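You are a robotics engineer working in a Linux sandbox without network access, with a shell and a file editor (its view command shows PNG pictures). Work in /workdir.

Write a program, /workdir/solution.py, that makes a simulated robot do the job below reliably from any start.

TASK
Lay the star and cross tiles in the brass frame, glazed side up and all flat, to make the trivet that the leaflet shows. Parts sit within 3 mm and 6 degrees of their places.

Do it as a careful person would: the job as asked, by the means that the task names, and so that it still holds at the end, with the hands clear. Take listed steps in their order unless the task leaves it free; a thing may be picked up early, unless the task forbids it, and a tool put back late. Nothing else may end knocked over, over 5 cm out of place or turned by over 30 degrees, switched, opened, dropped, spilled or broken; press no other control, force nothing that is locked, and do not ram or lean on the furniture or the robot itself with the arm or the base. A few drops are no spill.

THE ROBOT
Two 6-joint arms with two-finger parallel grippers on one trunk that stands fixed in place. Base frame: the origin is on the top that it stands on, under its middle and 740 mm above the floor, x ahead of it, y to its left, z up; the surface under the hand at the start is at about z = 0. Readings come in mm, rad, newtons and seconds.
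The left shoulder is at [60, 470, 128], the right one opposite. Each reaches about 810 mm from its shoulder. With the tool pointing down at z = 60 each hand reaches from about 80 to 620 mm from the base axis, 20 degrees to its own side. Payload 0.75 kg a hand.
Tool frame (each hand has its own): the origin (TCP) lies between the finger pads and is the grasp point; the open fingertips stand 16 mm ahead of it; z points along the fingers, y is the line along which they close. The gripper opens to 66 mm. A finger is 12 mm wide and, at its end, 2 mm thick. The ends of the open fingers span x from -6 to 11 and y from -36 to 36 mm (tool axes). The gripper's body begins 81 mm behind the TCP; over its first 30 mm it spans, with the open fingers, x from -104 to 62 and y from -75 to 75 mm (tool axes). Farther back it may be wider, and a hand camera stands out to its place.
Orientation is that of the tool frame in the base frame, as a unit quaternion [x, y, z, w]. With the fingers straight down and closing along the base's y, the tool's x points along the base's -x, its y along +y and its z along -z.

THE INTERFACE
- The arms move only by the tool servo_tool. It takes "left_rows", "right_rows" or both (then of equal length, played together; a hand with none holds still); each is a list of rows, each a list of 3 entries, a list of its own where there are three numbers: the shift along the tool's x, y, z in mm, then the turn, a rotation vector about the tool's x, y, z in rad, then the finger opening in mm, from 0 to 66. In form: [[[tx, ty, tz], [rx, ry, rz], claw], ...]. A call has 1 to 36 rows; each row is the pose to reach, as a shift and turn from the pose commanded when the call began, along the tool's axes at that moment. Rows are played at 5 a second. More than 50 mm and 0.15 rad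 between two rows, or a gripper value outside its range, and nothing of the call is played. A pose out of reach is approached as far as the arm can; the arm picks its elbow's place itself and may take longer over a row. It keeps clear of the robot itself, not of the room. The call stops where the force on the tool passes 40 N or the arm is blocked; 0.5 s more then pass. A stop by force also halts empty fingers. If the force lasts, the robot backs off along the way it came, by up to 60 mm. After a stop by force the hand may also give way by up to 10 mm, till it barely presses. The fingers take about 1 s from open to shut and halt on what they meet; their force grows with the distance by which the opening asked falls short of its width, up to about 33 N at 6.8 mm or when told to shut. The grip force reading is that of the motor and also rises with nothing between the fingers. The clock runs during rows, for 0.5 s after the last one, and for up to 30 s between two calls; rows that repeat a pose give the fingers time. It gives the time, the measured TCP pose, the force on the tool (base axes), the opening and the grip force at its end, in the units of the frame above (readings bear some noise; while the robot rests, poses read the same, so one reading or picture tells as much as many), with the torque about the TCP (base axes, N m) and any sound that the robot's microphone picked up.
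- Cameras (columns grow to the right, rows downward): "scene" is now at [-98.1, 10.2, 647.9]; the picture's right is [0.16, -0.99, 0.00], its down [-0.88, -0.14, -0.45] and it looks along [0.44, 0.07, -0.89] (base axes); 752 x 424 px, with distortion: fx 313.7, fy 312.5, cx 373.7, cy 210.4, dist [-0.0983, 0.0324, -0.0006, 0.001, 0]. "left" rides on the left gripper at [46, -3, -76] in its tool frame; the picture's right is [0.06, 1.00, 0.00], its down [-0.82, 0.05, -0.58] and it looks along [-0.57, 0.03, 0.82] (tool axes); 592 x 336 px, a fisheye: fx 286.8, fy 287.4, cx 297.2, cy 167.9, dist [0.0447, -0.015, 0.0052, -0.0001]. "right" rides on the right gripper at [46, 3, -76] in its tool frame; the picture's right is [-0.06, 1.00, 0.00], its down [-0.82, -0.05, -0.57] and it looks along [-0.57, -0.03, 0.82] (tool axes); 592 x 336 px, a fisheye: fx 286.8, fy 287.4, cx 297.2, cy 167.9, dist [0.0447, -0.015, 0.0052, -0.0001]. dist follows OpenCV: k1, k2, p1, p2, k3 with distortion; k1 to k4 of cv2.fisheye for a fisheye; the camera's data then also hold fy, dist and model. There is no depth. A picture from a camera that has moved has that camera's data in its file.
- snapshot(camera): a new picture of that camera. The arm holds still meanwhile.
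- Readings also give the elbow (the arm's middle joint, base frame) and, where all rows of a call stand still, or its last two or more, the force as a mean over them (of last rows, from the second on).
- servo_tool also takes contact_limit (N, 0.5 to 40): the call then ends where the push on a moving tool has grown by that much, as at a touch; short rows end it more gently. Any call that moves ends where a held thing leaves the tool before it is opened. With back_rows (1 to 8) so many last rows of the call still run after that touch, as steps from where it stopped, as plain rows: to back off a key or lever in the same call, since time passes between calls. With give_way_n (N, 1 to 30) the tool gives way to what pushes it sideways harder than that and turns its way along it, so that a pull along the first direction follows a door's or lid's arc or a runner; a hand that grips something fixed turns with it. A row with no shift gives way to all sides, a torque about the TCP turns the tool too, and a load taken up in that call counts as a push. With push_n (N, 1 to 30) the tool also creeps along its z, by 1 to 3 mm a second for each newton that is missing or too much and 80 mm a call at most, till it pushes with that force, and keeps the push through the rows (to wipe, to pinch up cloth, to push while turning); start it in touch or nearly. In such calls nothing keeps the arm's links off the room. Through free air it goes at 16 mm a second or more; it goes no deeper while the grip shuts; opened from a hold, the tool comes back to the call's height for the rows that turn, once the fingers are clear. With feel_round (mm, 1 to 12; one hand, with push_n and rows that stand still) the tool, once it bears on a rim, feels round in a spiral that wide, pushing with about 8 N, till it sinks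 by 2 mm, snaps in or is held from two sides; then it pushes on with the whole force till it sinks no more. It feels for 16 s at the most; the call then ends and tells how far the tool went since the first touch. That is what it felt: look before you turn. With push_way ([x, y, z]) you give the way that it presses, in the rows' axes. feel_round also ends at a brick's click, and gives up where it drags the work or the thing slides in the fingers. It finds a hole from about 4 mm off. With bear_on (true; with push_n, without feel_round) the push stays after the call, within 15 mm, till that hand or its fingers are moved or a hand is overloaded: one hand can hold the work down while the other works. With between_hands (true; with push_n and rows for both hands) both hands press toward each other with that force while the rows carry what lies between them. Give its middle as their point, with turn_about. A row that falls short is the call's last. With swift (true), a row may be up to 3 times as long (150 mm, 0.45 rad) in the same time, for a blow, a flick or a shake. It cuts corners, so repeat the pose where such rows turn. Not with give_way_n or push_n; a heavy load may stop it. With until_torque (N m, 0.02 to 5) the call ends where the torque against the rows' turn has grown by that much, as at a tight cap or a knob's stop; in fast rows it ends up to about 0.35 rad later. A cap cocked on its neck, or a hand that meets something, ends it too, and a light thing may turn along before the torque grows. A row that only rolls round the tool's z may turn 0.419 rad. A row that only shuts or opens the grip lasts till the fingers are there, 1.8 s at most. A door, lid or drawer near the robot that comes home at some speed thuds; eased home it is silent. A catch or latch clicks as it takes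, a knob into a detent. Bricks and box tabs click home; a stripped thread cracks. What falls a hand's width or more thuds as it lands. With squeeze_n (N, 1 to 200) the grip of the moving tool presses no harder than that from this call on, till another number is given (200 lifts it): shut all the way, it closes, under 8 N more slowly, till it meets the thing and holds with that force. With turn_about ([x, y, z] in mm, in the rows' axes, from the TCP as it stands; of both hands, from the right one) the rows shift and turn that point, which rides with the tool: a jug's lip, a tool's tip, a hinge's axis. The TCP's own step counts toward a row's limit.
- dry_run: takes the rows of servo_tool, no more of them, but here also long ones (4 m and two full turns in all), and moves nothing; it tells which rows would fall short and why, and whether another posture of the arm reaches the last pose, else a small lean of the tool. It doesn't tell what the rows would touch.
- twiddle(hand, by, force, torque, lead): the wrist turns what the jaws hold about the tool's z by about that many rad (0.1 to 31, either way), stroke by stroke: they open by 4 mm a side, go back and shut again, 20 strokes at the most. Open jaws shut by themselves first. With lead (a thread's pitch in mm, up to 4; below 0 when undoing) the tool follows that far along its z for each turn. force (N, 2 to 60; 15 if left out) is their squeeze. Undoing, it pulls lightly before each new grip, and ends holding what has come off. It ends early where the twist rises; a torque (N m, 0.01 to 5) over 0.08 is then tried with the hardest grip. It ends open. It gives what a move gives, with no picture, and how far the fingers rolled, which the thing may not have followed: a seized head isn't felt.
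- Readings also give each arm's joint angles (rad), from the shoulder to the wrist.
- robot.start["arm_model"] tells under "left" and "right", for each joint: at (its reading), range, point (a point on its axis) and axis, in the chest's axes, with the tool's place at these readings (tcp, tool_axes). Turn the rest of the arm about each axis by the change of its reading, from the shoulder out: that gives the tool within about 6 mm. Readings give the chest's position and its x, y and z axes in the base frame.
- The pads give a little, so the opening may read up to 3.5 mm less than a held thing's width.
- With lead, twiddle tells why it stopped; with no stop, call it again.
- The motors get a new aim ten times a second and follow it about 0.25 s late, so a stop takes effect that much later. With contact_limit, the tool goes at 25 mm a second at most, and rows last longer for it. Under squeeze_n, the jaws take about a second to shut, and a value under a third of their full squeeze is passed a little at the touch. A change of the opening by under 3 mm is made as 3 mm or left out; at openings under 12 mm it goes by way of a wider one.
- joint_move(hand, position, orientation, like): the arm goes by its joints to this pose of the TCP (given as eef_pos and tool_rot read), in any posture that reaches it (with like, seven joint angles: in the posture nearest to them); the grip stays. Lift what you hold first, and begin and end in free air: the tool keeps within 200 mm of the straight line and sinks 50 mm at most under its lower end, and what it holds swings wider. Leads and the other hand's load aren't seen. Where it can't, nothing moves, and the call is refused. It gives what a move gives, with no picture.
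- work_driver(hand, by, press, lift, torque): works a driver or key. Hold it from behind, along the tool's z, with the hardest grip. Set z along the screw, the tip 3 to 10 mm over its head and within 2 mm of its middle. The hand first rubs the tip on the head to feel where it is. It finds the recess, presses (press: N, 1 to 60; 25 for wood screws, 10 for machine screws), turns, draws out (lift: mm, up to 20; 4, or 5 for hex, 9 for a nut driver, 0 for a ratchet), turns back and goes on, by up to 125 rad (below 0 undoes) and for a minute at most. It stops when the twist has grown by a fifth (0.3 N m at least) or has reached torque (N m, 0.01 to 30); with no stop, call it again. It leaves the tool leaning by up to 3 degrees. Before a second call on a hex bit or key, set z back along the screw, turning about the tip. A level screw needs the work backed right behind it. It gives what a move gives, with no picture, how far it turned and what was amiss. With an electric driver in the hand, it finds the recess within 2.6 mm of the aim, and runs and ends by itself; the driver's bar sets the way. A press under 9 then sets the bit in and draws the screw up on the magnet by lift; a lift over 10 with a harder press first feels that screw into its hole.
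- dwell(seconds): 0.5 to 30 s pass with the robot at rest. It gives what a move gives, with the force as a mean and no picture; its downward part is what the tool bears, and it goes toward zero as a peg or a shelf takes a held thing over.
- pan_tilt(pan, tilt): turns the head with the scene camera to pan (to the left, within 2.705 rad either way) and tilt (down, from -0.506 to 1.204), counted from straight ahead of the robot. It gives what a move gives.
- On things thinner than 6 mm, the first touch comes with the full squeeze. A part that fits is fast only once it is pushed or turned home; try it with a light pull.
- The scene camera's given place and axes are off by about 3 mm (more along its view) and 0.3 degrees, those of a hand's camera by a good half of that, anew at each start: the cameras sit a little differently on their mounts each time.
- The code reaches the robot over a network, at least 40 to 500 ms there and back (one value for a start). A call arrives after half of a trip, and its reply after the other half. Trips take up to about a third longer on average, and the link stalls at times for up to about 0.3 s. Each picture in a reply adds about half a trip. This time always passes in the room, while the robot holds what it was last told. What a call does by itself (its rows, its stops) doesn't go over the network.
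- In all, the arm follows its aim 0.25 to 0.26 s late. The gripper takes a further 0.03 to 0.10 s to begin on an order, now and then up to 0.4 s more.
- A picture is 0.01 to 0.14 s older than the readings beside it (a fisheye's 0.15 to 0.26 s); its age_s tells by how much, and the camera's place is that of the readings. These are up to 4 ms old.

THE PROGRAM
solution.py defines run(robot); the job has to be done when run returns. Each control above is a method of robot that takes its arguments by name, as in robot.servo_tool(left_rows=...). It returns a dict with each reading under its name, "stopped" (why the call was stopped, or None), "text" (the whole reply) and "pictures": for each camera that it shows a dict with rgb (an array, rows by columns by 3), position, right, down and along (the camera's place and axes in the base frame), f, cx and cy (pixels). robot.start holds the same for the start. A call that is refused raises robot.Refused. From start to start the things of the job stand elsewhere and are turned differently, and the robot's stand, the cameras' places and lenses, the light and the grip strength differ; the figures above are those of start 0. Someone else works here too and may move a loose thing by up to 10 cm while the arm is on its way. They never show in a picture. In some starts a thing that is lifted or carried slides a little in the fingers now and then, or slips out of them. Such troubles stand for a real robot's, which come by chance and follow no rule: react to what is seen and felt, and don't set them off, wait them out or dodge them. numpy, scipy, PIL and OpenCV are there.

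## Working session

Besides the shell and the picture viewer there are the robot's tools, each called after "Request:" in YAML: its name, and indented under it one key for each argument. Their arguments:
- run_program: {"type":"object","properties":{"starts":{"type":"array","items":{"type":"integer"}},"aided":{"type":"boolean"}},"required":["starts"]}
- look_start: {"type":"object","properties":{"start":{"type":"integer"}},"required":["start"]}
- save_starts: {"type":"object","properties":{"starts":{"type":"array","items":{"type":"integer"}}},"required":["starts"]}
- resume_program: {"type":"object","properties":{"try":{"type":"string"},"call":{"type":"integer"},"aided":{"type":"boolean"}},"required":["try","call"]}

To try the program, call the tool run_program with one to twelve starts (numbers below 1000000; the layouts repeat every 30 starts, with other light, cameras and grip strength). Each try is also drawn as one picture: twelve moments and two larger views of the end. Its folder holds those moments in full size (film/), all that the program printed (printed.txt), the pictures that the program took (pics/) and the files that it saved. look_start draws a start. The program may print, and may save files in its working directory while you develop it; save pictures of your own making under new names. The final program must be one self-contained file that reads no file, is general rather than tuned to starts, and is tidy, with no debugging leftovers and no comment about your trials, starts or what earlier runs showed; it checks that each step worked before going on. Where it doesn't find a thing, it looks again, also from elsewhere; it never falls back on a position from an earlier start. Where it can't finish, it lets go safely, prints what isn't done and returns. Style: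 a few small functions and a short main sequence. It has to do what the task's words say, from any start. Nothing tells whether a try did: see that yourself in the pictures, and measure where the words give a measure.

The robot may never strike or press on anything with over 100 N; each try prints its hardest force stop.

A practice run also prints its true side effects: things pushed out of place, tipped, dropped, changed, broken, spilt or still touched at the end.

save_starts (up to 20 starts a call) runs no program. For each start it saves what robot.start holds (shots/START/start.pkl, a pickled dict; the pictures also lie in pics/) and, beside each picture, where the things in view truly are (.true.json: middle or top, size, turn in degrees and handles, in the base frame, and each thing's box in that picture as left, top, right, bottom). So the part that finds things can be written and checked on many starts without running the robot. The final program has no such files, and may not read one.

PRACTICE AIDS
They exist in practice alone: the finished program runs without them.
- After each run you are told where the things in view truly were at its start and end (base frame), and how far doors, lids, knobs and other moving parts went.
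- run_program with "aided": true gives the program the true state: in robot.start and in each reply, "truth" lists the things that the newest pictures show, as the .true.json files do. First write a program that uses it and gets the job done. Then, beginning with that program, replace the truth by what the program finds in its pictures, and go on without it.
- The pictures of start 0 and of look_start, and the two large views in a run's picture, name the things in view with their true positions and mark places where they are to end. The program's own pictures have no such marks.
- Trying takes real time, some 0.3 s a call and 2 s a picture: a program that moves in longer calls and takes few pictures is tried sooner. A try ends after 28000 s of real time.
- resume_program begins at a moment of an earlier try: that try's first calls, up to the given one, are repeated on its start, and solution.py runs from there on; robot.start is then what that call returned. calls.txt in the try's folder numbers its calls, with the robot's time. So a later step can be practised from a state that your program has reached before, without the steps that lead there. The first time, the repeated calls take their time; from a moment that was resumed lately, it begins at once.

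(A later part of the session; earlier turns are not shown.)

```bash
cd /workdir && cat src/a_geom.py src/b_shapes.py
```

```text
import collections
import contextlib
import copy
import functools
import itertools

import cv2
import numpy as np
from scipy.spatial.transform import Rotation
from scipy.stats import siegelslopes

X, Y, Z = np.eye(3)


class Setback(Exception):
    """A step didn't work, so things may not be where they were."""


# ---------------------------------------------------------------- poses (4 x 4, mm)

def unit(v):
    return v / (np.linalg.norm(v, axis=-1, keepdims=True) + 1e-9)


def pose(position=(0, 0, 0), rotation=None):
    T = np.eye(4)
    T[:3, 3] = position
    if rotation is not None:
        T[:3, :3] = rotation
    return T


def shift(x=0.0, y=0.0, z=0.0):
    return pose((x, y, z))


def turn(axis, degrees):
    c, s = np.cos(np.radians(degrees)), np.sin(np.radians(degrees))
    x, y, z = axis
    skew = np.array([[0, -z, y], [z, 0, -x], [-y, x, 0]])
    return pose(rotation=c * np.eye(3) + s * skew + (1 - c) * np.outer(axis, axis))


def inv(T):
    return pose(-T[:3, :3].T @ T[:3, 3], T[:3, :3].T)


def apply(T, points):
    return points @ T[:3, :3].T + T[:3, 3]


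def rotvec(T):
    return cv2.Rodrigues(np.ascontiguousarray(T[:3, :3]))[0].ravel()


def twist(step):
    """The pose for a shift and a rotation vector."""
    return pose(step[:3], cv2.Rodrigues(np.array(step[3:], float))[0])


def untwist(T):
    return np.r_[T[:3, 3], rotvec(T)]


def angle(T):
    return np.degrees(np.arccos(np.clip((np.trace(T[:3, :3]) - 1) / 2, -1, 1)))


def distance(A, B):
    return np.linalg.norm(A[:3, 3] - B[:3, 3])


def tilt(T):
    return np.degrees(np.arccos(np.clip(T[2, 2], -1, 1)))


def heading(T):
    return np.degrees(np.arctan2(T[1, 0] - T[0, 1], T[0, 0] + T[1, 1]))


def above(T, height):
    return shift(z=height) @ T


def wrap(degrees, period=360):
    return (degrees + period / 2) % period - period / 2


# ---------------------------------------------------------------- the parts

PITCH = 66.0                    # from one star's middle to the next
LEG = PITCH / 2 * (1 - 0.5 ** 0.5)      # the width of a corner tile's leg, half that of a cross's arm
THICK = 14.0
PAINT = {name: np.array(rgb, float) for name, rgb in dict(
    black=(35, 33, 33), teal=(55, 175, 180), navy=(25, 55, 70), blue=(40, 60, 160),
    white=(225, 220, 210), yellow=(215, 185, 75), rust=(160, 95, 45),
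    clay=(190, 170, 140)).items()}
SAMPLE = np.dtype([("point", float, 3), ("along", float, 3), ("inward", float, 3),
                   ("faces", float, (2, 3)), ("hue", float, 3), ("line", bool), ("grazing", float)])


def stroke(a, b, inward, faces, hue=(0, 0, 0), line=False, step=1.5, grazing=0.12):
    """Samples of one straight edge, which shows while one of its faces is seen at more than a grazing angle.

    hue is the change of colour toward inward, where known; line marks a thin stripe."""
    a, b = np.array(a, float), np.array(b, float)
    count = max(1, round(np.linalg.norm(b - a) / step))
    edge = np.zeros(count, SAMPLE)
    edge["point"] = a + np.outer((np.arange(count) + 0.5) / count, b - a)
    edge["along"] = (b - a) / count
    edge["inward"], edge["faces"], edge["line"], edge["grazing"] = inward, faces, line, grazing
    edge["hue"] = unit(np.array(hue, float))
    return edge


def sides(outline, z):
    """Ends and outward normal of each side of a counter-clockwise outline at height z."""
    points = np.c_[outline, np.full(len(outline), z)]
    return [(a, b, unit(np.cross(b - a, Z))) for a, b in zip(points, np.roll(points, -1, 0))]


def inset(outline, by):
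    after = np.array([normal[:2] for _, _, normal in sides(outline, 0)])
    before = np.roll(after, 1, 0)
    return outline - by * (before + after) / (1 + (before * after).sum(1))[:, None]


def spun(points, count):
    return [np.array(points) @ turn(Z, 360 * k / count)[:2, :2].T for k in range(count)]


def square(half):
    return np.vstack(spun([(half, half)], 4))


def dot(x, y, radius):
    return np.vstack(spun([(radius, 0)], max(6, round(4 * radius)))) + (x, y)


def petal(start, end, half_width):
    along = np.linspace(-1, 1, round((end - start) / 2))
    half = np.c_[(start + end) / 2 + along * (end - start) / 2, -half_width * (1 - along ** 2) ** 0.83]
    return np.vstack([half[:-1], half[:0:-1] * (1, -1)])


class Shape:
    """Anything whose edges can be looked for in a picture, within so many pixels at each stage of a rough fit."""

    def __init__(self, edges, reaches=(4, 3, 2)):
        self.edges, self.reaches = edges, reaches

    def shown(self, points, eye):
        return np.ones(len(points), bool)


class Tile(Shape):
    """A prism, glazed on its upper part and tapered at its foot, with its origin at half its thickness."""

    def __init__(self, name, pattern, folds, glaze, border, motifs):
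        self.name, self.folds = name, folds
        self.outline = inset(pattern, 0.5)
        self.middle = np.r_[(self.outline.min(0) + self.outline.max(0)) / 2, 0]
        top, edges = THICK / 2, []
        walls, feet = sides(self.outline, 0), sides(inset(pattern, 2.0), -top)
        self.corners = np.array([a + top * Z for a, _, _ in walls] + [a - 2 * Z for a, _, _ in walls]
                                + [a for a, _, _ in feet])
        for (a, b, normal), (_, _, before), (c, d, _) in zip(walls, walls[-1:] + walls, feet):
            edges.append(stroke(c, d, Z, (-Z, unit(normal - 0.28 * Z))))
            edges.append(stroke(a + 6.5 * Z, b + 6.5 * Z, -normal, (Z, normal)))
            edges.append(stroke(a + 1.3 * Z, b + 1.3 * Z, Z, (normal, normal), PAINT[glaze] - PAINT["clay"]))
            if np.cross(before, normal)[2] > 0:
                edges.append(stroke(a - 2 * Z, a + 6.5 * Z, b - a, (before, normal)))
                edges.append(stroke(c, a - 2 * Z, b - a, (before, normal)))
        painted = [stroke(a, b, -normal, (Z, Z), PAINT[border] - PAINT[glaze], line=True, grazing=0.4)
                   for a, b, normal in sides(inset(pattern, 2.6), top)]
        painted += [stroke(a, b, -normal, (Z, Z), PAINT[paint] - PAINT[ground], grazing=0.4)
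                    for figures, paint, ground in motifs for figure in figures for a, b, normal in sides(figure, top)]
        super().__init__(np.concatenate(edges + painted))
        self.face = Shape(np.concatenate(painted))
        self.coarse = self.edges[~self.edges["line"]][::3]
        core = np.c_[inset(self.outline, 4), np.full(len(self.outline), top)]
        self.pushable = np.linspace(core, np.roll(core, -1, 0), 12).reshape(-1, 3)     # spots for a fingertip

    def clearance(self, points):
        """How far points lie outside the prism."""
        side = np.roll(self.outline, -1, 0) - self.outline
        away = points[:, None, :2] - self.outline
        along = np.clip((away * side).sum(2) / (side * side).sum(1), 0, 1)
        beside = np.linalg.norm(away - along[..., None] * side, axis=2).min(1)
        passes = (away[..., 1] < 0) != (away[..., 1] < side[:, 1])
        inside = (passes & (away[..., 0] < away[..., 1] * side[:, 0] / (side[:, 1] + 1e-9))).sum(1) % 2
        return np.maximum(np.where(inside, -beside, beside), np.abs(points[:, 2]) - THICK / 2)

    def shown(self, points, eye):
        """Which points of the surface the prism itself doesn't hide from the eye."""
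        ray = eye - points
        rise = np.where(np.abs(ray[:, 2]) < 1e-6, 1e-6, ray[:, 2])
        leave = (np.sign(rise) * THICK / 2 - points[:, 2]) / rise
        core = self.corners[-len(self.outline):, :2] * 0.99
        side = np.roll(core, -1, 0) - core
        gap = core[None] - points[:, None, :2]
        across = ray[:, :1] * side[:, 1] - ray[:, 1:2] * side[:, 0] + 1e-9
        t = (gap[..., 0] * side[:, 1] - gap[..., 1] * side[:, 0]) / across
        s = (gap[..., 0] * ray[:, 1:2] - gap[..., 1] * ray[:, :1]) / across
        return ~((t > 1e-3) & (t < leave[:, None]) & (s > 0) & (s < 1) & (across < 0)).any(1)


class Piece:
    """A tile at a pose."""

    def __init__(self, kind, T):
        self.kind, self.pose = kind, T

    def moved(self, T):
        return Piece(self.kind, T @ self.pose)

    def middle(self):
        return apply(self.pose, self.kind.middle)

    def slices(self):
        return [apply(self.pose, np.c_[self.kind.outline, np.full(len(self.kind.outline), z)]) for z in (0, -7, 7)]

    def clearance(self, points):
        return self.kind.clearance(apply(inv(self.pose), points))

    def marks(self):
        """The edges that are painted on it, in fewer and longer samples."""
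        edges = self.kind.face.edges[::3].copy()
        edges["point"] = apply(self.pose, edges["point"])
        for name, scale in (("along", 3), ("inward", 1), ("faces", 1)):
            edges[name] = scale * edges[name] @ self.pose[:3, :3].T
        return edges


def make_tiles(r=PITCH / 2, w=LEG):
    star = np.vstack(spun([(r, 0), (r - w, w)], 8))
    cross = np.vstack(spun([(w, -w), (r - w, -w), (r, 0), (r - w, w)], 4))
    edge = np.array([(-r, 0), (r, 0), (r - w, w), (w, w), (w, r - w), (0, r), (-w, r - w), (-w, w), (w - r, w)])
    corner = np.array([(0, 0), (r, 0), (r - w, w), (w, w), (w, r - w), (0, r)])

    def flower(ground, outer, inner):
        return [(spun(petal(6.55, 24.3, 3.73), 8), outer, ground), (spun(petal(10.3, 20.6, 1.47), 8), inner, outer),
                ([dot(0, 0, 5.7)], outer, ground), ([dot(0, 0, 3.22)], inner, outer),
                (spun(dot(16.12, 6.68, 1.47), 8), inner, ground)]

    edge_motifs = [([spun(petal(7.67, 25.37, 3.66), 4)[1] - (0, w)], "navy", "teal"),
                   ([dot(9.03 * k, 4.87 - w, 1.2) for k in range(-2, 3)], "navy", "teal")]
    corner_motifs = [([dot(4.9 + 7.08 * i - w, 4.9 + 7.08 * j - w, 1.28) for i, j in
                       ((0, 0), (1, 0), (2, 0), (0, 1), (0, 2))], "yellow", "black")]
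    cross_motifs = [(spun(petal(4.67, 25.41, 3.63), 4), "blue", "yellow"), ([dot(0, 0, 2.94)], "white", "yellow")]
    return (Tile("corner", corner - w, 1, "black", "yellow", corner_motifs),
            Tile("edge", edge - (0, w), 1, "teal", "navy", edge_motifs),
            Tile("blue star", star, 8, "blue", "white", flower("blue", "white", "yellow")),
            Tile("white star", star, 8, "white", "rust", flower("white", "rust", "blue")),
            Tile("cross", cross, 4, "yellow", "blue", cross_motifs))


def make_frame():
    """The edges of the brass frame, with its origin in the middle of its floor."""
    edges = []
    for k in range(4):
        out, along = turn(Z, 90 * k)[:3, :2].T
        for half, z, inward, face, grazing, hue in (
                (66.65, 0, -out, -out, 0.12, (-0.2, 0.3, 1)), (66.62, RIM - 2.37, Z, -out, 0.12, (1, 1, 0.7)),
                (67.96, RIM, out, Z, 0.12, (1, 1, 0.8)), (78.17, RIM, -out, unit(Z + 1.3 * out), 0.12, (1, 1, 0.8)),
                (80, RIM - 2.04, -out, -out, -0.1, (1, -0.5, -0.6)), (80, RIM - 2.04, Z, out, 0.1, (1, 0.8, 0.4)),
                (80, RIM - 14.24, Z, out, 0.4, (1, 0, -1))):
            a, b = (half * (out + side * along) + z * Z for side in (-1, 1))
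            edges.append(stroke(a, b, inward, (face, face), hue, step=3, grazing=grazing))
        for stud, side in itertools.product(range(-10, 10), (X, Y, -X, -Y)):
            at, across = 73 * out + 7.3 * stud * along + RIM * Z + 1.4 * side, np.cross(side, Z)
            edges.append(stroke(at - 1.1 * across, at + 1.1 * across, side, (Z, Z), (-1, -1, -1), line=True))
    return np.concatenate(edges)


class Fingers(Shape):
    """The fingers' silhouette at an opening, in the tool frame."""

    def __init__(self, gap):
        edges, self.hulls = [], []
        for side in (-1, 1):
            def at(*points):
                return (np.array(points, float) + (0, gap / 2, 0)) * (1, side, 1)
            front, back, rim, ridge, heel = at((8.31, -0.08, 16), (-1.52, -0.08, 16.1), (8.31, 1.94, 16),
                                               (12.41, 11.3, -5), (-16.47, 4.07, -25))
            for a, b, inward, step in ((front - X, back + X, side * Y, 0.5), (rim + (ridge - rim) / 20, ridge, -X, 1),
                                       (back + (heel - back) / 20, heel, side * Y, 1.5)):
                edges.append(stroke(a, b, inward, (-Z, -Z), (-1, -1, -1), step=step))
            self.hulls.append(np.vstack([rim, front, back, at((-31, 8, -65), (-5, 45, -65), (20.2, 29.2, -45))]))
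            self.hulls.append(at((28, 4.5, -45), (10, 4.5, -45), (-10, 6, -68), (-10, 36, -68), (28, 33, -47)))
        super().__init__(np.concatenate(edges))


def finger_points(gap):
    """Points round the ends of both fingers, those of the very tips first."""
    return np.array([(x, side * (gap / 2 + y), 16 - up) for up in (0, 5, 11, 19, 29) for side in (-1, 1)
                     for x in np.linspace(-1.5 - 0.365 * up, 8.3 + 0.195 * up, 3) for y in (0.1 * up, 1.9 + 0.445 * up)])


FLOOR = 9.0                     # the height of the frame's floor over the table
RIM = 10.2                      # the rim's height over the frame's floor
TIP = np.array([3.4, 0, 16])    # the middle between the fingertips, in the tool frame
FRAME = make_frame()
TILES = CORNER, EDGE, BLUE_STAR, WHITE_STAR, CROSS = make_tiles()
```

```bash
cd /workdir && cat src/c_view.py src/d_find.py src/d_table.py
```

```text
# ---------------------------------------------------------------- pictures

class View:
    """A picture with its lens and its place."""

    def __init__(self, picture, place=None):
        self.rgb = np.asarray(picture["rgb"], np.float32)
        self.focal = np.array([picture["f"], picture["fy"]])
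        self.centre = np.array([picture["cx"], picture["cy"]])
        self.dist, self.fisheye = picture["dist"], picture["model"] == "fisheye"
        axes = Rotation.from_matrix(np.c_[picture["right"], picture["down"], picture["along"]])
        self.place = pose(picture["position"], axes.as_matrix()) if place is None else place
        glare = cv2.erode((self.rgb.min(2) > 243).astype(np.uint8), np.ones((5, 5)))
        self.clear = 1 - glare                  # 0 where nothing can be seen of the work

    def project(self, points):
        x, y, z = np.moveaxis((points - self.place[:3, 3]) @ self.place[:3, :3], -1, 0)
        if self.fisheye:
            radius = np.hypot(x, y) + 1e-9
            off = np.minimum(np.arctan2(radius, z), 1.6)
            scale = off * np.polyval([*self.dist[::-1], 1], off ** 2) / radius
            return np.stack([x * scale, y * scale], -1) * self.focal + self.centre
        x, y = x / np.maximum(z, 1), y / np.maximum(z, 1)
        k1, k2, p1, p2, k3 = self.dist
        r2 = x * x + y * y
        scale = np.polyval([k3, k2, k1, 1], r2)
        return np.stack([x * scale + 2 * p1 * x * y + p2 * (r2 + 2 * x * x),
                         y * scale + 2 * p2 * x * y + p1 * (r2 + 2 * y * y)], -1) * self.focal + self.centre

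    def colours(self, pixels):
        return cv2.remap(self.rgb, pixels.astype(np.float32), None, cv2.INTER_LINEAR,
                         borderMode=cv2.BORDER_REPLICATE)

    def sees(self, pixels):
        height, width = self.clear.shape
        u, v = np.moveaxis(np.clip(pixels, -1, 9999).round().astype(int), -1, 0)
        inside = (u > 1) & (v > 1) & (u < width - 2) & (v < height - 2)
        return inside & (self.clear[v.clip(0, height - 1), u.clip(0, width - 1)] > 0)


class Outline:
    """The edges of a shape at a pose as they should appear in a view."""

    def __init__(self, view, shape, T):
        eye = apply(inv(T), view.place[:3, 3])
        edges = shape.edges
        facing = np.einsum("nij,nj->ni", edges["faces"], unit(eye - edges["point"])).max(1)
        edges = edges[facing > edges["grazing"]]
        edges = edges[shape.shown(edges["point"], eye)]
        points = apply(T, edges["point"])
        pixels = view.project(points)
        seen = view.sees(pixels)
        self.edges, self.points, self.pixels = edges[seen], points[seen], pixels[seen]
        slope = (view.project(self.points[:, None] + 0.1 * np.eye(3)) - self.pixels[:, None]) / 0.1
        along = np.einsum("ni,nij->nj", self.edges["along"] @ T[:3, :3].T, slope)
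        inward = np.einsum("ni,nij->nj", self.edges["inward"] @ T[:3, :3].T, slope)
        self.length, self.along = np.linalg.norm(along, axis=1), unit(along)
        normal = self.along[:, ::-1] * (1, -1)
        self.normal = normal * np.where((normal * inward).sum(1) < 0, -1, 1)[:, None]
        self.slope = np.einsum("nij,nj->ni", slope, self.normal)    # pixels across the edge for each mm

    def search(self, view, reach):
        """How far each edge lies from its place in the picture (pixels), and how clearly it shows."""
        steps = np.arange(-2 * reach - 4, 2 * reach + 5) / 2
        path = self.pixels[:, None] + steps[:, None] * self.normal[:, None]
        strip = sum(view.colours(path + k * self.along[:, None]) for k in (-1, 0, 1)) / 3
        rise = (strip[:, 4:-2] + strip[:, 5:-1] - strip[:, 2:-4] - strip[:, 1:-5]) / 4
        ridge = (2 * strip[:, 3:-3] - strip[:, 6:] - strip[:, :-6]) / 3
        change = np.where(self.edges["line"][:, None, None], ridge, rise)
        hue = self.edges["hue"]
        answer = np.where(hue.any(1)[:, None], np.einsum("nsc,nc->ns", change, hue), np.linalg.norm(change, axis=2))
        before, here, after = answer[:, :-2], answer[:, 1:-1], answer[:, 2:]
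        steps = steps[4:-4]
        peaks = np.where((here >= before) & (here > after) & (here > 0), here, 0)
        rows, best = np.arange(len(hue)), np.argmax(np.sqrt(peaks) * np.exp(-(steps / reach) ** 2), 1)
        before, here, after = before[rows, best], here[rows, best], after[rows, best]
        offset = steps[best] + np.clip(0.25 * (before - after) / (before - 2 * here + after - 1e-6), -0.25, 0.25)
        strength = peaks[rows, best] * view.sees(self.pixels + offset[:, None] * self.normal)
        return offset, np.clip((strength - 3) / 9, 0, 1)

    def agreement(self, view):
        offset, clarity = self.search(view, 2)
        return clarity * np.exp(-offset ** 2)


def fit(view, shape, T, reaches=(6, 4, 3, 2, 2), prior=None, slack=(20, 20, 20, 0.5, 0.5, 0.5)):
    """Moves a pose till the shape's edges lie on the picture's, held to prior within slack (mm, rad)."""
    prior, stiffness = T if prior is None else prior, np.diag(1 / np.square(slack))
    for reach in reaches:
        outline = Outline(view, shape, T)
        if len(outline.edges) < 8:
            break
        offset, clarity = outline.search(view, reach)
        rates = np.c_[outline.slope, np.cross(outline.points - T[:3, 3], outline.slope)]
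        back = np.r_[prior[:3, 3] - T[:3, 3], rotvec(prior @ inv(T))]
        step = np.zeros(6)
        for spread in (1, 0.5, 0.25, 0.2):
            weights = clarity / (1 + ((offset - rates @ step) / (spread * reach)) ** 2) ** 2
            weighted = rates.T * weights
            step = np.linalg.solve(weighted @ rates + stiffness, weighted @ offset + stiffness @ back)
        T = pose(T[:3, 3] + step[:3], twist(step)[:3, :3] @ T[:3, :3])
    return T


def support(view, shape, T):
    """The share of a shape's expected edges that the picture shows, and their length in pixels."""
    outline = Outline(view, shape, T)
    if len(outline.edges) < 8:
        return 0.0, 0.0
    return np.average(outline.agreement(view), weights=outline.length), outline.length.sum()


def evidence(view, shape, T):
    """The share of a shape's edges that the picture shows on its worst side or in their worst direction."""
    outline = Outline(view, shape, T)
    if len(outline.edges) < 8:
        return 0.0
    ways = np.vstack(spun([(1, 0)], 12))
    around = unit(outline.pixels - np.average(outline.pixels, 0, outline.length))
    weights = np.r_[np.exp(3 * ways @ around.T - 3), (ways @ outline.along.T) ** 4] * outline.length
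    return (weights @ outline.agreement(view) / np.maximum(weights.sum(1), 25)).min()


def merit(view, shape, T):
    share, length = support(view, shape, T)
    return (share - 0.35) * length ** 0.75


def relocate(view, shape, T, span, slack=(4, 4, 3, 0.07, 0.07, 0.1)):
    """The best pose for a shape within span of where it is expected, and how well it shows there (0 to 1)."""
    best = functools.partial(merit, view, shape)
    steps = [(0, 0)] + [step for far in (1.5, 3, 5, 7.5, 10, 13, 16, 20, 24) if far <= span
                        for step in np.vstack(spun([(far, 0)], round(4 + 2 * far)))]
    poses = [fit(view, shape, shift(*step) @ T, shape.reaches, slack=slack) for step in steps]
    T = max((fit(view, shape, at, reaches, slack=slack) for at in sorted(poses, key=best)[-4:]
             for reaches in ((5, 3, 2, 2), (12, 8, 5, 3, 2, 2))), key=best)
    return T, (support(view, shape, T)[0] + evidence(view, shape, T)) / 2


def trivet(view, frame, laid, trusted):
    """The shape of the frame as far as its tiles leave it in sight, with the faces of the trusted ones."""
    bare = covered(view, [apply(frame, cut) for piece in laid for cut in piece.slices()])
    rim = FRAME[bare.sees(bare.project(apply(frame, FRAME["point"])))]
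    return Shape(np.concatenate([rim] + [piece.marks() for piece in trusted]), (8, 5, 3))


def covered(view, polygons, margin=3):
    """The view without what lies behind these polygons in space."""
    hidden = np.zeros_like(view.clear)
    for polygon in polygons:
        border = np.linspace(polygon, np.roll(polygon, -1, 0), 6, endpoint=False, axis=1).reshape(-1, 3)
        cv2.fillPoly(hidden, [view.project(border).round().astype(np.int32)], 1)
    view = copy.copy(view)
    view.clear = view.clear & (1 - cv2.dilate(hidden, cv2.getStructuringElement(cv2.MORPH_ELLIPSE, (2 * margin + 1,) * 2)))
    return view


# ---------------------------------------------------------------- knowing a tile from near by

def resting_turns(kind):
    """The ways in which a tile can lie: glaze up, propped on something, on an edge, glaze down."""
    step = 15 if kind is CORNER else 9
    lying = np.arange(0, 360 / kind.folds, step)
    around = np.arange(0, 360, step)
    ways = [[turn(Z, yaw) @ face for yaw in lying] for face in (np.eye(4), turn(X, 180))]
    if kind.folds == 1:
        ways += [[turn(Z, yaw) @ turn(axis, lean) for yaw in around] for axis in (X, Y) for lean in (-26, 26)]
    backs = {CORNER: (0, 90, 225), EDGE: (0, 135, 225), CROSS: (45,)}.get(kind, (22.5,))
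    return ways + [[turn(Z, yaw) @ turn(X, 82) @ turn(Z, back) for yaw in around] for back in backs]


class Patch:
    """What a view shows round a point, square to the line of sight at a pixel a mm, as edges of eight directions."""

    def __init__(self, view, point, reach):
        self.point, self.reach, self.half = point, reach, reach + 42
        self.sight = point - view.place[:3, 3]
        right = unit(np.cross(view.place[:3, 1], self.sight))
        self.axes = np.array([right, np.cross(unit(self.sight), right), unit(self.sight)])
        ticks = np.arange(-self.half, self.half + 0.1, 0.5)
        pixels = view.project(point + np.dstack(np.meshgrid(ticks, ticks)) @ self.axes[:2])
        picture, seen = cv2.pyrDown(view.colours(pixels)), view.sees(pixels[::2, ::2])
        across, down = (cv2.Sobel(picture, -1, *order) / 8 for order in ((1, 0), (0, 1)))
        slopes = [np.linalg.norm(np.cos(a) * across + np.sin(a) * down, axis=2) for a in np.arange(8) * np.pi / 8]
        edges = [np.where(seen, np.tanh(np.maximum(slopes[k] - 2 * slopes[k - 4], 0) / 8), 0.3) for k in range(8)]
        edges = [cv2.GaussianBlur(cv2.dilate(edge.astype(np.float32), np.ones((3, 3))), (0, 0), 1) for edge in edges]
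        self.windows = np.lib.stride_tricks.sliding_window_view(np.array(edges) - 0.4, (2 * reach + 1,) * 2, (1, 2))

    def match(self, kind, turned):
        """The best score and pose for a tile that is turned so."""
        edges = kind.coarse[(kind.coarse["faces"] @ (self.axes[2] @ turned[:3, :3])).min(1) < -0.2]
        into = (self.axes @ turned[:3, :3]).T
        points, along = (edges["point"] - kind.middle) @ into, edges["along"] @ into
        spots = np.round(points[:, :2] / (1 + points[:, 2:] / np.linalg.norm(self.sight))).astype(int) + 42
        way = np.round(np.arctan2(along[:, 0], -along[:, 1]) * 8 / np.pi).astype(int) % 8
        weights = np.linalg.norm(along[:, :2], axis=1).astype(np.float32)
        scores = np.tensordot(weights, self.windows[way, spots[:, 1], spots[:, 0]], 1)
        row, column = np.unravel_index(scores.argmax(), scores.shape)
        middle = self.point + np.array([column - self.reach, row - self.reach]) @ self.axes[:2]
        return scores.max() / np.sqrt(weights.sum()), pose(middle) @ turned @ pose(-kind.middle)


def guesses(view, point, kinds, reach):
    """Rough poses for each way of lying, the likeliest first."""
    patch, found = Patch(view, point, reach), []
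    for kind in kinds:
        for way in resting_turns(kind):
            matches = sorted((patch.match(kind, turned) for turned in way), key=lambda match: -match[0])
            other = next((match for match in matches if angle(inv(match[1]) @ matches[0][1]) > 40), None)
            found += [(score, Piece(kind, T)) for score, T in filter(None, (matches[0], other))]
    return [piece for _, piece in sorted(found, key=lambda guess: -guess[0])]


def carry_over(view, piece):
    """A tile's pose in another view, whose place is only known to some millimetres."""
    matched = Patch(view, piece.middle(), 14).match(piece.kind, pose(rotation=piece.pose[:3, :3]))[1]
    return max((fit(view, piece.kind, T, slack=(4, 4, 4, 0.08, 0.08, 0.08)) for T in (piece.pose, matched)),
               key=lambda T: merit(view, piece.kind, T))


def candidates(view, point, kinds=TILES, reach=24, known=()):
    """The few tiles near a point that fit a view best, other than those that are known."""
    pieces = [Piece(piece.kind, fit(view, piece.kind, piece.pose, (7, 5, 4, 3, 2, 2), slack=(8, 8, 5, 0.2, 0.2, 0.2)))
              for piece in guesses(view, point, kinds, reach)[:30]]
    pieces = [piece for piece in pieces if not any(
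        other.kind is piece.kind and np.linalg.norm(other.middle() - piece.middle()) < 14 for other in known)]
    return sorted(pieces, key=lambda piece: -merit(view, piece.kind, piece.pose))[:4]


def recognise(views, pieces):
    """The candidate that fits all views best, as it lies in the last one, and the evidence for it."""
    fits = [(piece.kind, [carry_over(view, piece) for view in views]) for piece in pieces]
    kind, poses = max(fits, key=lambda found: sum(merit(view, found[0], T) for view, T in zip(views, found[1])))
    return Piece(kind, poses[-1]), np.mean([evidence(view, kind, T) for view, T in zip(views, poses)])


# ---------------------------------------------------------------- the table from the head

CELL = 2.0                      # mm of the table for each pixel of its map
GRID = np.dstack(np.meshgrid(np.arange(-20, 780, CELL), np.arange(-620, 620, CELL), indexing="ij"))
FEET = (0, 0, 70), (60, 470, 120), (60, -470, 120)      # what the robot stands on or hides: x, y, radius


def disc(radius):
    return cv2.getStructuringElement(cv2.MORPH_ELLIPSE, (2 * round(radius / CELL) + 1,) * 2)


def largest(mask):
    count, labels, stats, _ = cv2.connectedComponentsWithStats(mask.astype(np.uint8))
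    if count < 2:
        raise Setback("the table and the leaflet aren't to be seen")
    return (labels == 1 + stats[1:, cv2.CC_STAT_AREA].argmax()).astype(np.uint8)


def hull(mask):
    return cv2.fillConvexPoly(np.zeros_like(mask), cv2.convexHull(cv2.findNonZero(mask)), 1)


def plan_view(view, height):
    pixels = view.project(np.dstack([GRID, np.full(GRID.shape[:2], height)]))
    return view.colours(pixels), view.sees(pixels)


def find_frame(view):
    """The pose of the square ring of brass."""
    rgb, seen = plan_view(view, 18)
    brass = np.clip((rgb[..., :2].min(2) - rgb[..., 2]) / (rgb[..., 1] + 20), 0, 0.5) * seen
    ticks, best = np.arange(-130, 131, CELL), (-np.inf, None)
    for yaw in range(-45, 45, 2):
        out = np.abs(np.dstack(np.meshgrid(ticks, ticks, indexing="ij")) @ turn(Z, yaw)[:2, :2]).max(2)
        ring, beside = np.abs(out - 73) < 5, np.abs(np.abs(out - 73) - 14) < 3
        scores = cv2.filter2D(brass, -1, ring / ring.sum() - beside / beside.sum())
        if scores.max() > best[0]:
            best = scores.max(), shift(*GRID.reshape(-1, 2)[scores.argmax()], FLOOR) @ turn(Z, yaw)
    return best[1] if best[0] > 0.1 else None


def find_leaflet(pale):
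    """The middle of the easel's near edge, with x pointing away from the robot."""
    points = GRID[pale > 0]
    columns = np.flatnonzero(pale.any(0))
    edge = GRID[pale.argmax(0)[columns], columns]
    edge = edge[edge[:, 0] < np.percentile(edge[:, 0], 25) + 50]
    slope, offset = siegelslopes(edge[:, 0], edge[:, 1])
    foot = shift(x=offset) @ turn(Z, -np.degrees(np.arctan(slope)))
    points = apply(inv(foot), np.c_[points, np.zeros(len(points))])
    return foot @ shift(y=points[points[:, 0] < 60, 1].mean())


def oddness(rgb):
    """How little each place looks like anything that goes on in a line from it, as cloths and rims do."""
    rgb = cv2.GaussianBlur(np.sqrt(rgb + 10), (0, 0), 1)
    size, least = rgb.shape[1::-1], np.full(rgb.shape[:2], np.inf, np.float32)
    for way in np.radians(np.arange(0, 360, 3)):
        total = np.zeros_like(least)
        for far in np.arange(16, 100, 12) / CELL:
            moved = cv2.warpAffine(rgb, np.array([[1, 0, far * np.cos(way)], [0, 1, far * np.sin(way)]]), size,
                                   borderMode=cv2.BORDER_REPLICATE)
            total += np.minimum(cv2.transform(cv2.absdiff(moved, rgb), np.ones((1, 3))), 6)
        least = np.minimum(least, total / 7)
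    return least


class Table:
    """What the head sees: the frame, the leaflet, the spots that may be tiles, and the bare cloth."""

    def __init__(self, view):
        rgb, seen = plan_view(view, 0)
        smooth = cv2.GaussianBlur(rgb, (0, 0), 1.5) + 10
        green = largest(seen & (smooth[..., 1] > 1.14 * smooth[..., 0]))
        ratio = smooth / np.median(smooth[green > 0], 0)
        warmth = ratio[..., 0] / ratio[..., 1]
        cloth = cv2.erode(hull(largest(seen & (np.abs(warmth - 1) < 0.12))), disc(12))
        pale = cloth & (warmth > 1.15) & (ratio[..., 2] > 0.8 * ratio[..., 0] - 0.25) & (ratio[..., 2] > 0.9)
        pale = hull(largest(cv2.morphologyEx(pale, cv2.MORPH_OPEN, disc(4))))
        self.leaflet, self.frame = find_leaflet(pale), find_frame(view)
        room = cloth & (1 - cv2.dilate(pale, disc(6)))
        feet = np.min([np.linalg.norm(GRID - (x, y), axis=2) - radius for x, y, radius in FEET], 0)
        odd = oddness(plan_view(view, 13)[0]) * (room & (feet > 0))
        self.odd = np.clip(odd - 1.2, 0, 1.5)
        bare = room & (feet > 55) & (np.abs(warmth - 1) < 0.15) & (odd < 1.5)
        self.bare = cv2.distanceTransform(bare, cv2.DIST_L2, 5) * CELL

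    @staticmethod
    def cells(points):
        return np.clip(np.round((points[..., :2] - GRID[0, 0]) / CELL), 0, np.array(GRID.shape[:2]) - 1).astype(int)

    def room_at(self, points):
        """How far the bare cloth reaches round these points."""
        return self.bare[tuple(self.cells(points).T)]

    def region(self, outline, margin):
        inside = cv2.fillPoly(np.zeros(self.odd.shape, np.uint8), [self.cells(outline)[:, ::-1].astype(np.int32)], 1)
        return cv2.dilate(inside, disc(margin)) > 0

    def explain(self, piece):
        """Takes a known tile off the map of odd places, where it may show a little off."""
        self.odd[self.region(piece.slices()[0], 10)] = 0
        self.odd[self.region(piece.slices()[0], 20)] *= 0.5

    def next_spot(self, blanks):
        """The oddest spot, where each look in vain counts against those round it."""
        blobs = cv2.GaussianBlur(self.odd, (0, 0), 9 / CELL) + cv2.GaussianBlur(self.odd, (0, 0), 18 / CELL)
        for blank in blanks:
            blobs *= 1 - 0.65 * np.exp(-(np.linalg.norm(GRID - blank[:2], axis=2) / 32) ** 4)
        return np.r_[GRID.reshape(-1, 2)[blobs.argmax()], 13]
```

```bash
cd /workdir && cat src/e_arm.py src/f_plan.py
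```

```text
# ---------------------------------------------------------------- the arms

DOWN = pose(rotation=np.diag([-1.0, 1.0, -1.0]))
OPEN = 66.0
UPPER, FORE, HAND = np.array([60.0, 0, 300]), 300.0, 199.75
RANGES = np.array([(-2.95, 2.95), (-1.7, 1.18), (0.42, 3.03), (-2.95, 2.95), (0.2, 2.16), (-3.0, 3.0)]).T
SPARE = np.array([0.1, 0.06, 0.27, 0.1, 0.12, 0.12])       # of the ranges, kept for corrections


def tip(tool):
    return apply(tool, TIP)


class Arm:
    """One arm with the camera on its hand. Poses are those of its readings."""

    def __init__(self, robot, name):
        self.robot, self.name, self.opening = robot, name, OPEN
        self.shoulder = np.array([60, 470 if name == "left" else -470, 127.9])
        self.home = shift(300, self.shoulder[1], 290) @ DOWN
        self.read(robot.start)
        self.aim, self.way, self.sure = self.tool, np.ones(6), False
        self.frame = None                       # the frame's pose as this arm last saw it
        self.held = None                        # the tile in the fingers, in the tool frame
        view = View(robot.start["pictures"][name])
        view.place = inv(self.tool) @ view.place
        fingers = fit(view, Fingers(self.gap), np.eye(4), (16, 12, 8, 5, 3, 2, 2),
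                      slack=(2, 2, 2, 0.002, 0.002, 0.002))
        self.mount = inv(fingers) @ view.place

    def read(self, reply):
        self.tool = pose(reply[self.name + "_eef_pos"], Rotation.from_quat(reply[self.name + "_tool_rot"]).as_matrix())
        self.gap, self.joints = reply[self.name + "_finger_gap"], list(reply[self.name + "_joint angles"])
        self.lift = reply[self.name + "_ft_force"][2]

    def look(self):
        view = View(self.robot.snapshot(camera=self.name)["pictures"][self.name], self.tool @ self.mount)
        return covered(view, [apply(self.tool, hull) for hull in Fingers(self.gap).hulls])

    def elbow(self, angles):
        return pose(self.shoulder) @ turn(Z, np.degrees(angles[0])) @ turn(Y, np.degrees(angles[1])) @ pose(UPPER)

    def forward(self, angles):
        elbow, roll, pitch, spin = np.degrees(angles[2:])
        return (self.elbow(angles) @ turn(Y, elbow) @ shift(z=FORE)
                @ turn(Z, roll) @ turn(Y, pitch) @ turn(Z, spin) @ shift(z=HAND))

    def angles(self, T):
        wrist = apply(T, -HAND * Z) - self.shoulder
        upper, span = np.linalg.norm(UPPER), np.linalg.norm(wrist)
        crank = np.arctan2(UPPER[0], UPPER[2])
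        raised = np.arccos(np.clip((upper ** 2 + span ** 2 - FORE ** 2) / (2 * upper * span), -1, 1))
        bent = np.arccos(np.clip((span ** 2 - upper ** 2 - FORE ** 2) / (2 * upper * FORE), -1, 1))
        waist, shoulder = np.arctan2(wrist[1], wrist[0]), np.arccos(wrist[2] / span) - raised - crank
        M = inv(turn(Z, np.degrees(waist)) @ turn(Y, np.degrees(shoulder + bent + crank))) @ T
        return np.array([waist, shoulder, bent + crank, np.arctan2(M[1, 2], M[0, 2]),
                         np.arccos(np.clip(M[2, 2], -1, 1)), np.arctan2(M[2, 1], -M[2, 0])])

    def reaches(self, T, spare=0):
        angles = self.angles(T)
        return bool(np.all((RANGES[0] + spare < angles) & (angles < RANGES[1] - spare)))

    def lead(self, T, way):
        """How far the joints' aims must be ahead to make up for weight and friction, as each falls or rises."""
        out = np.linalg.norm((apply(T, -HAND * Z) - self.shoulder)[:2])
        return np.where(way < 0, (-2, -0.07 * out, -17, -3, -4, -2), (1.5, -0.011 * out, -1, 3, 4, 2)) / 1000

    def line(self, start, end, count):
        """Poses on the straight way between two, with a soft start and stop."""
        first, last = self.angles(start), self.angles(end)
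        shares = (1 - np.cos(np.linspace(0, np.pi, count + 1))) / 2
        return [pose(start[:3, 3] + share * (end[:3, 3] - start[:3, 3]), self.forward(first + share * (last - first))[:3, :3])
                for share in shares]

    def play(self, aims):
        for first in range(0, len(aims), 36):
            steps = [untwist(inv(self.aim) @ aim) for aim in aims[first:first + 36]]
            rows = [[step[:3].tolist(), step[3:].tolist(), float(self.opening)] for step in steps]
            reply = self.robot.servo_tool(**{self.name + "_rows": rows})
            self.read(reply)
            self.aim = aims[first + len(rows) - 1]
            trouble = reply["stopped"] or next((key for key in reply if "out of reach" in key), None)
            if trouble:
                self.lose_aim(trouble)

    def lose_aim(self, trouble):
        self.aim, self.sure = self.tool, False
        raise Setback(f"the {self.name} arm didn't get there: {trouble}")

    def glide(self, T):
        """Goes straight to T. Over a short way, a joint that keeps its direction keeps the lead that it has."""
        start, far = self.angles(self.tool), distance(self.tool, T)
        change, present = self.angles(T) - start, self.angles(self.aim) - start
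        way = np.where(np.abs(change) > 0.0015, np.sign(change), self.way)
        extra = np.where((way == self.way) & (far < 30), present - self.lead(self.tool, way), 0)
        count = int(max(3 + 1.1 * np.sqrt(far), 13 * np.abs(change[3:]).max(), angle(inv(self.tool) @ T) / 4.6))
        aims = [self.forward(np.clip(self.angles(at) + self.lead(at, way) + extra, *RANGES))
                for at in self.line(self.tool, T, count)]
        self.way = way
        self.play(evened([self.aim] + aims + aims[-1:]))
        if self.sure and (distance(self.tool, T) > 22 or angle(inv(self.tool) @ T) > 6):
            self.lose_aim("it came to rest far off")

    def push(self, by):
        """Moves the aim on slowly, whatever holds the hand back."""
        count = 2 + int(np.linalg.norm(by) / 3)
        self.play([pose(by * min(1, (k + 1) / count)) @ self.aim for k in range(count + 1)])

    def touch_down(self):
        """Sinks in small steps till what the hand holds bears on something."""
        free = self.lift
        for _ in range(6):
            self.push(-3 * Z)
            if self.lift > free + 6:
                return

    def grip(self, opening):
        rows = 2 + int(abs(opening - self.gap) / 12)
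        self.opening = opening
        self.play([self.aim] * rows)

    def regain_aim(self):
        """After a stop the robot's aim isn't known; a move by the joints sets it, where there is room for one."""
        here, quaternion = self.tool, Rotation.from_matrix(self.tool[:3, :3]).as_quat().tolist()
        if not self.sure:
            with contextlib.suppress(self.robot.Refused):
                self.read(self.robot.joint_move(hand=self.name, position=here[:3, 3].tolist(), orientation=quaternion,
                                                like=self.joints))
                self.aim, self.sure = here, True


def evened(poses):
    """The poses after the first, with more between those that are too far apart for one row."""
    rows = []
    for start, end in zip(poses, poses[1:]):
        step = untwist(inv(start) @ end)
        count = 1 + int(max(np.linalg.norm(step[:3]) / 45, np.linalg.norm(step[3:]) / 0.14))
        rows += [start @ twist(step * (k + 1) / count) for k in range(count)]
    return rows


# ---------------------------------------------------------------- grips and places

CRUISE = 75                     # the fingertips' height on the way
DETOUR = 30                     # the cost of setting a tile down and taking it anew
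DEPTH = 5.0                     # how far they reach under the glazed face
HOLDS = {                       # where on a tile they close: x, y, the hand's heading, width, how awkward
    CORNER: [(8.3, -4.83, 0, 8.7, 0), (-4.83, 8.3, 90, 8.7, 0), (9.2, -4.83, 180, 8.7, 5), (-4.83, 9.2, 270, 8.7, 5)],
    EDGE: [(0, 8.3, 90, 18.3, 0), (0, 9.2, 270, 18.3, 3), (18, -4.83, 0, 8.7, 4), (-18, -4.83, 180, 8.7, 4)],
    BLUE_STAR: [(0, 0, 22.5 + 45 * k, 54, 0) for k in range(8)],
    WHITE_STAR: [(0, 0, 22.5 + 45 * k, 54, 0) for k in range(8)],
    CROSS: [(0, 0, 45 + 90 * k, 39, 0) for k in range(4)]}
PINCHES = [(6.5, 6.5, yaw, 45, DETOUR) for yaw in range(0, 360, 15)]     # a corner tile may turn in these
BODY = np.array([(x, y, z, 0) for x in (-104, -50, 0, 62) for y in (-75, -25, 25, 75) for z in (-81, -111)]
                + [(0, 0, z, 50) for z in (-160, -200)])       # the gripper and wrist as balls: place, radius
WARDS = np.array([(-2, 36, -77, 160), (-2, -36, -77, 160), (3, 37, 4, 127), (3, -37, 4, 127),
                  (112, 0, -75, 74), (-130, 0, -131, 132)])     # the balls that an arm keeps off its own foot

Grip = collections.namedtuple("Grip", "arm piece tool width opening cost")     # tool: in the tile's frame


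def hand_at(point, yaw, lean=0):
    """The tool's pose with the fingertips at a point, leaning about the line along which they close."""
    return pose(point) @ turn(Z, yaw) @ turn(Y, lean) @ DOWN @ pose(-TIP)


def backed(tool, by):
    return tool @ shift(z=-by)


def cruising(tool):
    return above(tool, max(0, CRUISE - tip(tool)[2]))


def pattern(frame, leaflet):
    """The thirteen places in the frame, in the leaflet's order, with the blue stars on the diagonal that it shows."""
    upright = 90 * round((heading(leaflet) - heading(frame)) / 90)
    turns = [turn(Z, upright + 90 * k) for k in range(4)]
    wall = LEG - PITCH
    places = ([(CORNER, T @ shift(wall, wall)) for T in turns] + [(EDGE, T @ shift(0, wall)) for T in turns]
              + [(kind, T @ shift(PITCH / 2, -PITCH / 2)) for kind, pair in
                 ((BLUE_STAR, turns[::2]), (WHITE_STAR, turns[1::2])) for T in pair] + [(CROSS, np.eye(4))])
    return [Piece(kind, T @ shift(z=THICK / 2)) for kind, T in places]


def alike(place):
    """The poses in which a tile fills this place."""
    return [place.pose @ turn(Z, 360 * k / place.kind.folds) for k in range(place.kind.folds)]


def flat_grips(piece, leans, more=(), face=np.eye(4), depth=DEPTH):
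    """Grips across a tile, from the glazed side or, with face turned over, from the other."""
    for (x, y, yaw, width, cost), lean in itertools.product([*HOLDS[piece.kind], *more], leans):
        hand = hand_at((0, 0, (THICK - depth) / 2), 0, lean) @ shift(z=depth / 2)
        yield shift(x, y) @ turn(Z, yaw) @ face @ hand, width, cost + (lean / (12 if piece.kind.folds == 1 else 6)) ** 2


def upright_grips(piece):
    """Grips by both faces for a tile that stands on an edge."""
    up = unit(piece.pose[2, :3] * (1, 1, 0))
    foot = (piece.kind.corners @ up).min()
    spots = [(-4.83, -4.83, 0), (10, -4.83, 0), (-4.83, 10, 0)] if piece.kind is CORNER else [(0, 9, 0), (0, -2, 0)]
    for spot, side, lean in itertools.product(np.array(spots), (-1, 1), (0, -15, 15)):
        height = spot @ up - foot
        if height > 15:
            level = pose(spot, np.c_[np.cross(side * Z, up), side * Z, up])
            yield level @ hand_at(-Z * min(5, height - 13), 0, lean), THICK, (lean / 12) ** 2 - height / 10


def grips_for(piece, rough):
    """The grips for a tile as it lies; rough ones will do for moving it, but not for laying it."""
    lying = tilt(piece.pose)
    if lying < 50 and rough:
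        return flat_grips(piece, range(-48, 49, 8), PINCHES if piece.kind is CORNER else ())
    if lying < 50:
        return flat_grips(piece, range(-24, 25, 8))
    if lying < 130:
        return upright_grips(piece)
    return flat_grips(piece, (-42, -33, 33, 42), face=turn(X, 180), depth=9)


def on_frame(frame, piece, margin):
    return np.abs(apply(inv(frame), piece.slices()[0])[:, :2]).max(1).min() < 68 + margin


def in_hand(grip):
    return Piece(grip.piece.kind, inv(grip.tool))


def stance(held):
    """The cost and the hand's pose over level ground that leave a held tile steadiest and nearest to glaze up."""
    ways = []
    for lean in range(-48, 49, 3):
        tool = hand_at((0, 0, 0), 0, lean)
        tool = above(tool, -apply(tool @ held.pose, held.kind.corners)[:, 2].min())
        T = tool @ held.pose
        fits = apply(tool, BODY[BODY[:, 3] == 0, :3])[:, 2].min() > 13 and tip(tool)[2] > 2
        ways.append((tilt(T) / 3 + T[2, 3] + abs(lean) / 20 + (0 if fits else 100), tool))
    return min(ways, key=first)


def first(way):
    return way[0]


class Scene:
    """Where things are, and where a hand can be among them."""

    def __init__(self):
        self.table = self.frame = None
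        self.loose = []                         # tiles that wait, in the base frame
        self.laid = {}                          # for each filled place its tile, in the brass frame's own
        self.strays = []                        # tiles that lie in or on it out of place, likewise
        self.failures = []                      # poses of a hand after which something went wrong

    def frame_for(self, arm):
        return self.frame if arm.frame is None else arm.frame

    def in_frame(self, frame):
        return [piece.moved(frame) for piece in [*self.laid.values(), *self.strays]]

    def neighbours(self, place):
        return [other for other in self.laid if other is not place and distance(other.pose, place.pose) < 68]

    def offset(self, place):
        """How a laid tile lies in its place."""
        return min((inv(T) @ self.laid[place].pose for T in alike(place)), key=angle)

    def aim_for(self, place):
        """The shift from a place to where its tile goes in best: toward the walls, or between its neighbours."""
        if place.kind.folds == 1:
            return pose(place.pose[:3, :3] @ ((-1, -1, 0) if place.kind is CORNER else (0, -0.3, 0)))
        offsets = [self.laid[other].pose[:3, 3] - other.pose[:3, 3] for other in self.neighbours(place)] + [0 * Z]
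        return pose((np.max(offsets, 0) + np.min(offsets, 0)) * (0.3, 0.3, 0))

    def room(self, arm, tool):
        """How far the gripper's body and the forearm stay from the leaflet, the robot's feet and the work."""
        elbow, wrist = arm.elbow(arm.angles(tool))[:3, 3], apply(tool, -HAND * Z)
        points = np.vstack([apply(tool, BODY[:, :3]), np.linspace(elbow, wrist, 6), apply(tool, finger_points(OPEN)[::6])])
        radii = np.r_[BODY[:, 3], np.full(6, 40), np.zeros(10)]
        u, v, z = apply(inv(self.table.leaflet), points).T
        leaflet = np.max([0.49 * z - 0.87 * u - 5, np.abs(v) - 215, u - 190, z - 265], 0)
        pole = np.linalg.norm(points[:, :2], axis=1) - 45
        body, wards = points[:len(BODY)], apply(tool, WARDS[:, :3])
        foot = np.hypot(np.linalg.norm((wards - arm.shoulder - 7 * X)[:, :2], axis=1), np.maximum(0, wards[:, 2] - 23))
        work = body[:, 2] - np.where(self.table.room_at(body) > 20, 0, 22)
        return min((np.minimum(leaflet, pole) - radii).min(), (foot - WARDS[:, 3]).min() + 12, (work - BODY[:, 3]).min())

    def strain(self, arm, *tools):
        """How awkward these poses are for an arm; infinite where one is out of reach or in something's way."""
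        if not all(arm.reaches(tool, SPARE) for tool in tools):
            return np.inf
        room, angles = min(self.room(arm, tool) for tool in tools), arm.angles(tools[0])
        if room < 12:
            return np.inf
        failed = sum(np.exp(-(angle(inv(tool) @ failure) / 20) ** 2) for tool in tools for failure in self.failures
                     if distance(tool, failure) < 30)
        return (4 * max(0, 1.4 - angles[2], angles[2] - 2.3) + 0.15 * abs(angles[5]) + (max(0, 40 - room) / 12) ** 2
                + 6 * failed)

    def finger_room(self, points, frame, but=None):
        """How far points stay from the frame and the tiles."""
        inside = apply(inv(frame), points)
        out = np.abs(inside[:, :2]).max(1)
        rim = np.maximum(np.abs(out - 73.5) - 6, inside[:, 2] - RIM)
        near = [piece for piece in self.loose + self.in_frame(frame)
                if piece is not but and np.linalg.norm(piece.middle() - points[0]) < 110]
        return min([rim.min()] + [piece.clearance(points).min() for piece in near])

    def grips(self, arms, piece, rough=True):
        """Every way in which one of the arms can take a tile."""
        ground = apply(piece.pose, piece.kind.corners)[:, 2].min()
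        for (tool, width, cost), arm in itertools.product(grips_for(piece, rough), arms):
            at = piece.pose @ tool
            cost += self.strain(arm, at, cruising(backed(at, 25))) + ((180 - tilt(at)) / 20) ** 2
            for spare, penalty in ((14, 0), (8, 3)) if cost < np.inf else ():
                points = apply(at, finger_points(min(OPEN, width + spare)))
                room = min(self.finger_room(points, self.frame_for(arm), piece), piece.clearance(points).min() + 1,
                           points[:, 2].min() - ground)
                if room > 0.5:
                    yield Grip(arm, piece, tool, width, min(OPEN, width + spare), cost + penalty + 2 * max(0, 3 - room))
                    break

    def placing(self, grip, place):
        """The cost of the easiest way to bring a tile in this grip to a place, and its pose there."""
        frame = self.frame_for(grip.arm)
        ways = [(self.strain(grip.arm, frame @ T @ grip.tool, cruising(frame @ T @ grip.tool)), T) for T in alike(place)]
        return min(ways, key=first)

    def viewpoint(self, arms, point, height, around=0, slant=0):
        """The arm and pose from which a point is easiest to look at, turned round it and slanting toward the camera."""
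        ways = []
        for arm, swing, lean in itertools.product(arms, (0, -50, 50, -100, 100, 160), (0, 12, 24, 36, 48)):
            x, y, _ = point - arm.shoulder
            tool = (pose(point) @ turn(Z, np.degrees(np.arctan2(y, x))) @ turn(Y, -lean) @ turn(Z, wrap(around + swing))
                    @ hand_at((0, 0, 0), 0, -slant) @ shift(6, 0, -height))
            ways.append((self.strain(arm, tool) + lean / 6 + abs(swing) / 25 + distance(arm.tool, tool) / 400, arm, tool))
        cost, arm, tool = min(ways, key=first)
        return (arm, tool) if cost < np.inf else (None, None)

    def route(self, arm, goal):
        """The stops on a way to a pose that keeps clear of the leaflet and the robot's feet."""
        back = pose(-100 * self.table.leaflet[:3, 0] + 30 * Z)

        def merit(stops):
            poses = [at for start, end in zip([arm.tool] + stops, stops) for at in arm.line(start, end, 10)]
            if not all(arm.reaches(at) for at in poses):
                return -np.inf
            return min(20, *(self.room(arm, at) for at in poses)) - 3 * len(stops)

        return max(([goal], [back @ arm.tool, goal], [back @ goal, goal], [back @ arm.tool, back @ goal, goal],
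                    [arm.home, goal]), key=merit)

    def choose(self, arms, places):
        """The place to fill next, its tile and the grip, if there is a direct one, so that filling them all is easiest."""
        pieces, ways = [piece for piece in self.loose if piece.kind is places[0].kind], {}
        for piece in pieces:
            grips = list(self.grips(arms, piece, rough=False))
            for place in places:
                cost, grip = min([(DETOUR, None)] + [(grip.cost + self.placing(grip, place)[0], grip) for grip in grips],
                                 key=first)
                ways[piece, place] = cost, place, piece, grip
        plans = [[ways[pair] for pair in zip(order, places)] for order in itertools.permutations(pieces, len(places))]
        return min(min(plans, key=lambda plan: sum(map(first, plan))), key=first)[1:]

    def placers(self, arms, piece, place):
        """The few best grips for laying a tile in a place, wherever it is taken from."""
        grips = [Grip(arm, piece, tool, width, OPEN, cost) for tool, width, cost in grips_for(piece, False) for arm in arms]
        return sorted((grip._replace(cost=grip.cost + self.placing(grip, place)[0]) for grip in grips),
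                      key=lambda grip: grip.cost)[:4]

    def free_spot(self, arm, held, near, table, placers=()):
        """The cost and the hand's pose for setting a tile down on bare cloth, where one of the placers can take it."""
        cost, standing = stance(held)
        need = 58 if tilt(standing @ held.pose) > 50 else 36 if held.kind is CORNER else 50
        spots = GRID[::12, ::12].reshape(-1, 2)
        ways = [(np.inf, None)]
        for spot in spots[table.room_at(spots) > need]:
            for yaw in range(0, 360, 30):
                tool = shift(*spot) @ turn(Z, yaw) @ standing
                effort = cost + self.strain(arm, tool, cruising(tool)) + np.linalg.norm(spot - near[:2]) / 150
                if placers and effort < np.inf:
                    effort += min(grip.cost + self.strain(grip.arm, tool @ held.pose @ grip.tool) for grip in placers)
                ways.append((effort, tool))
        return min(ways, key=first)
```

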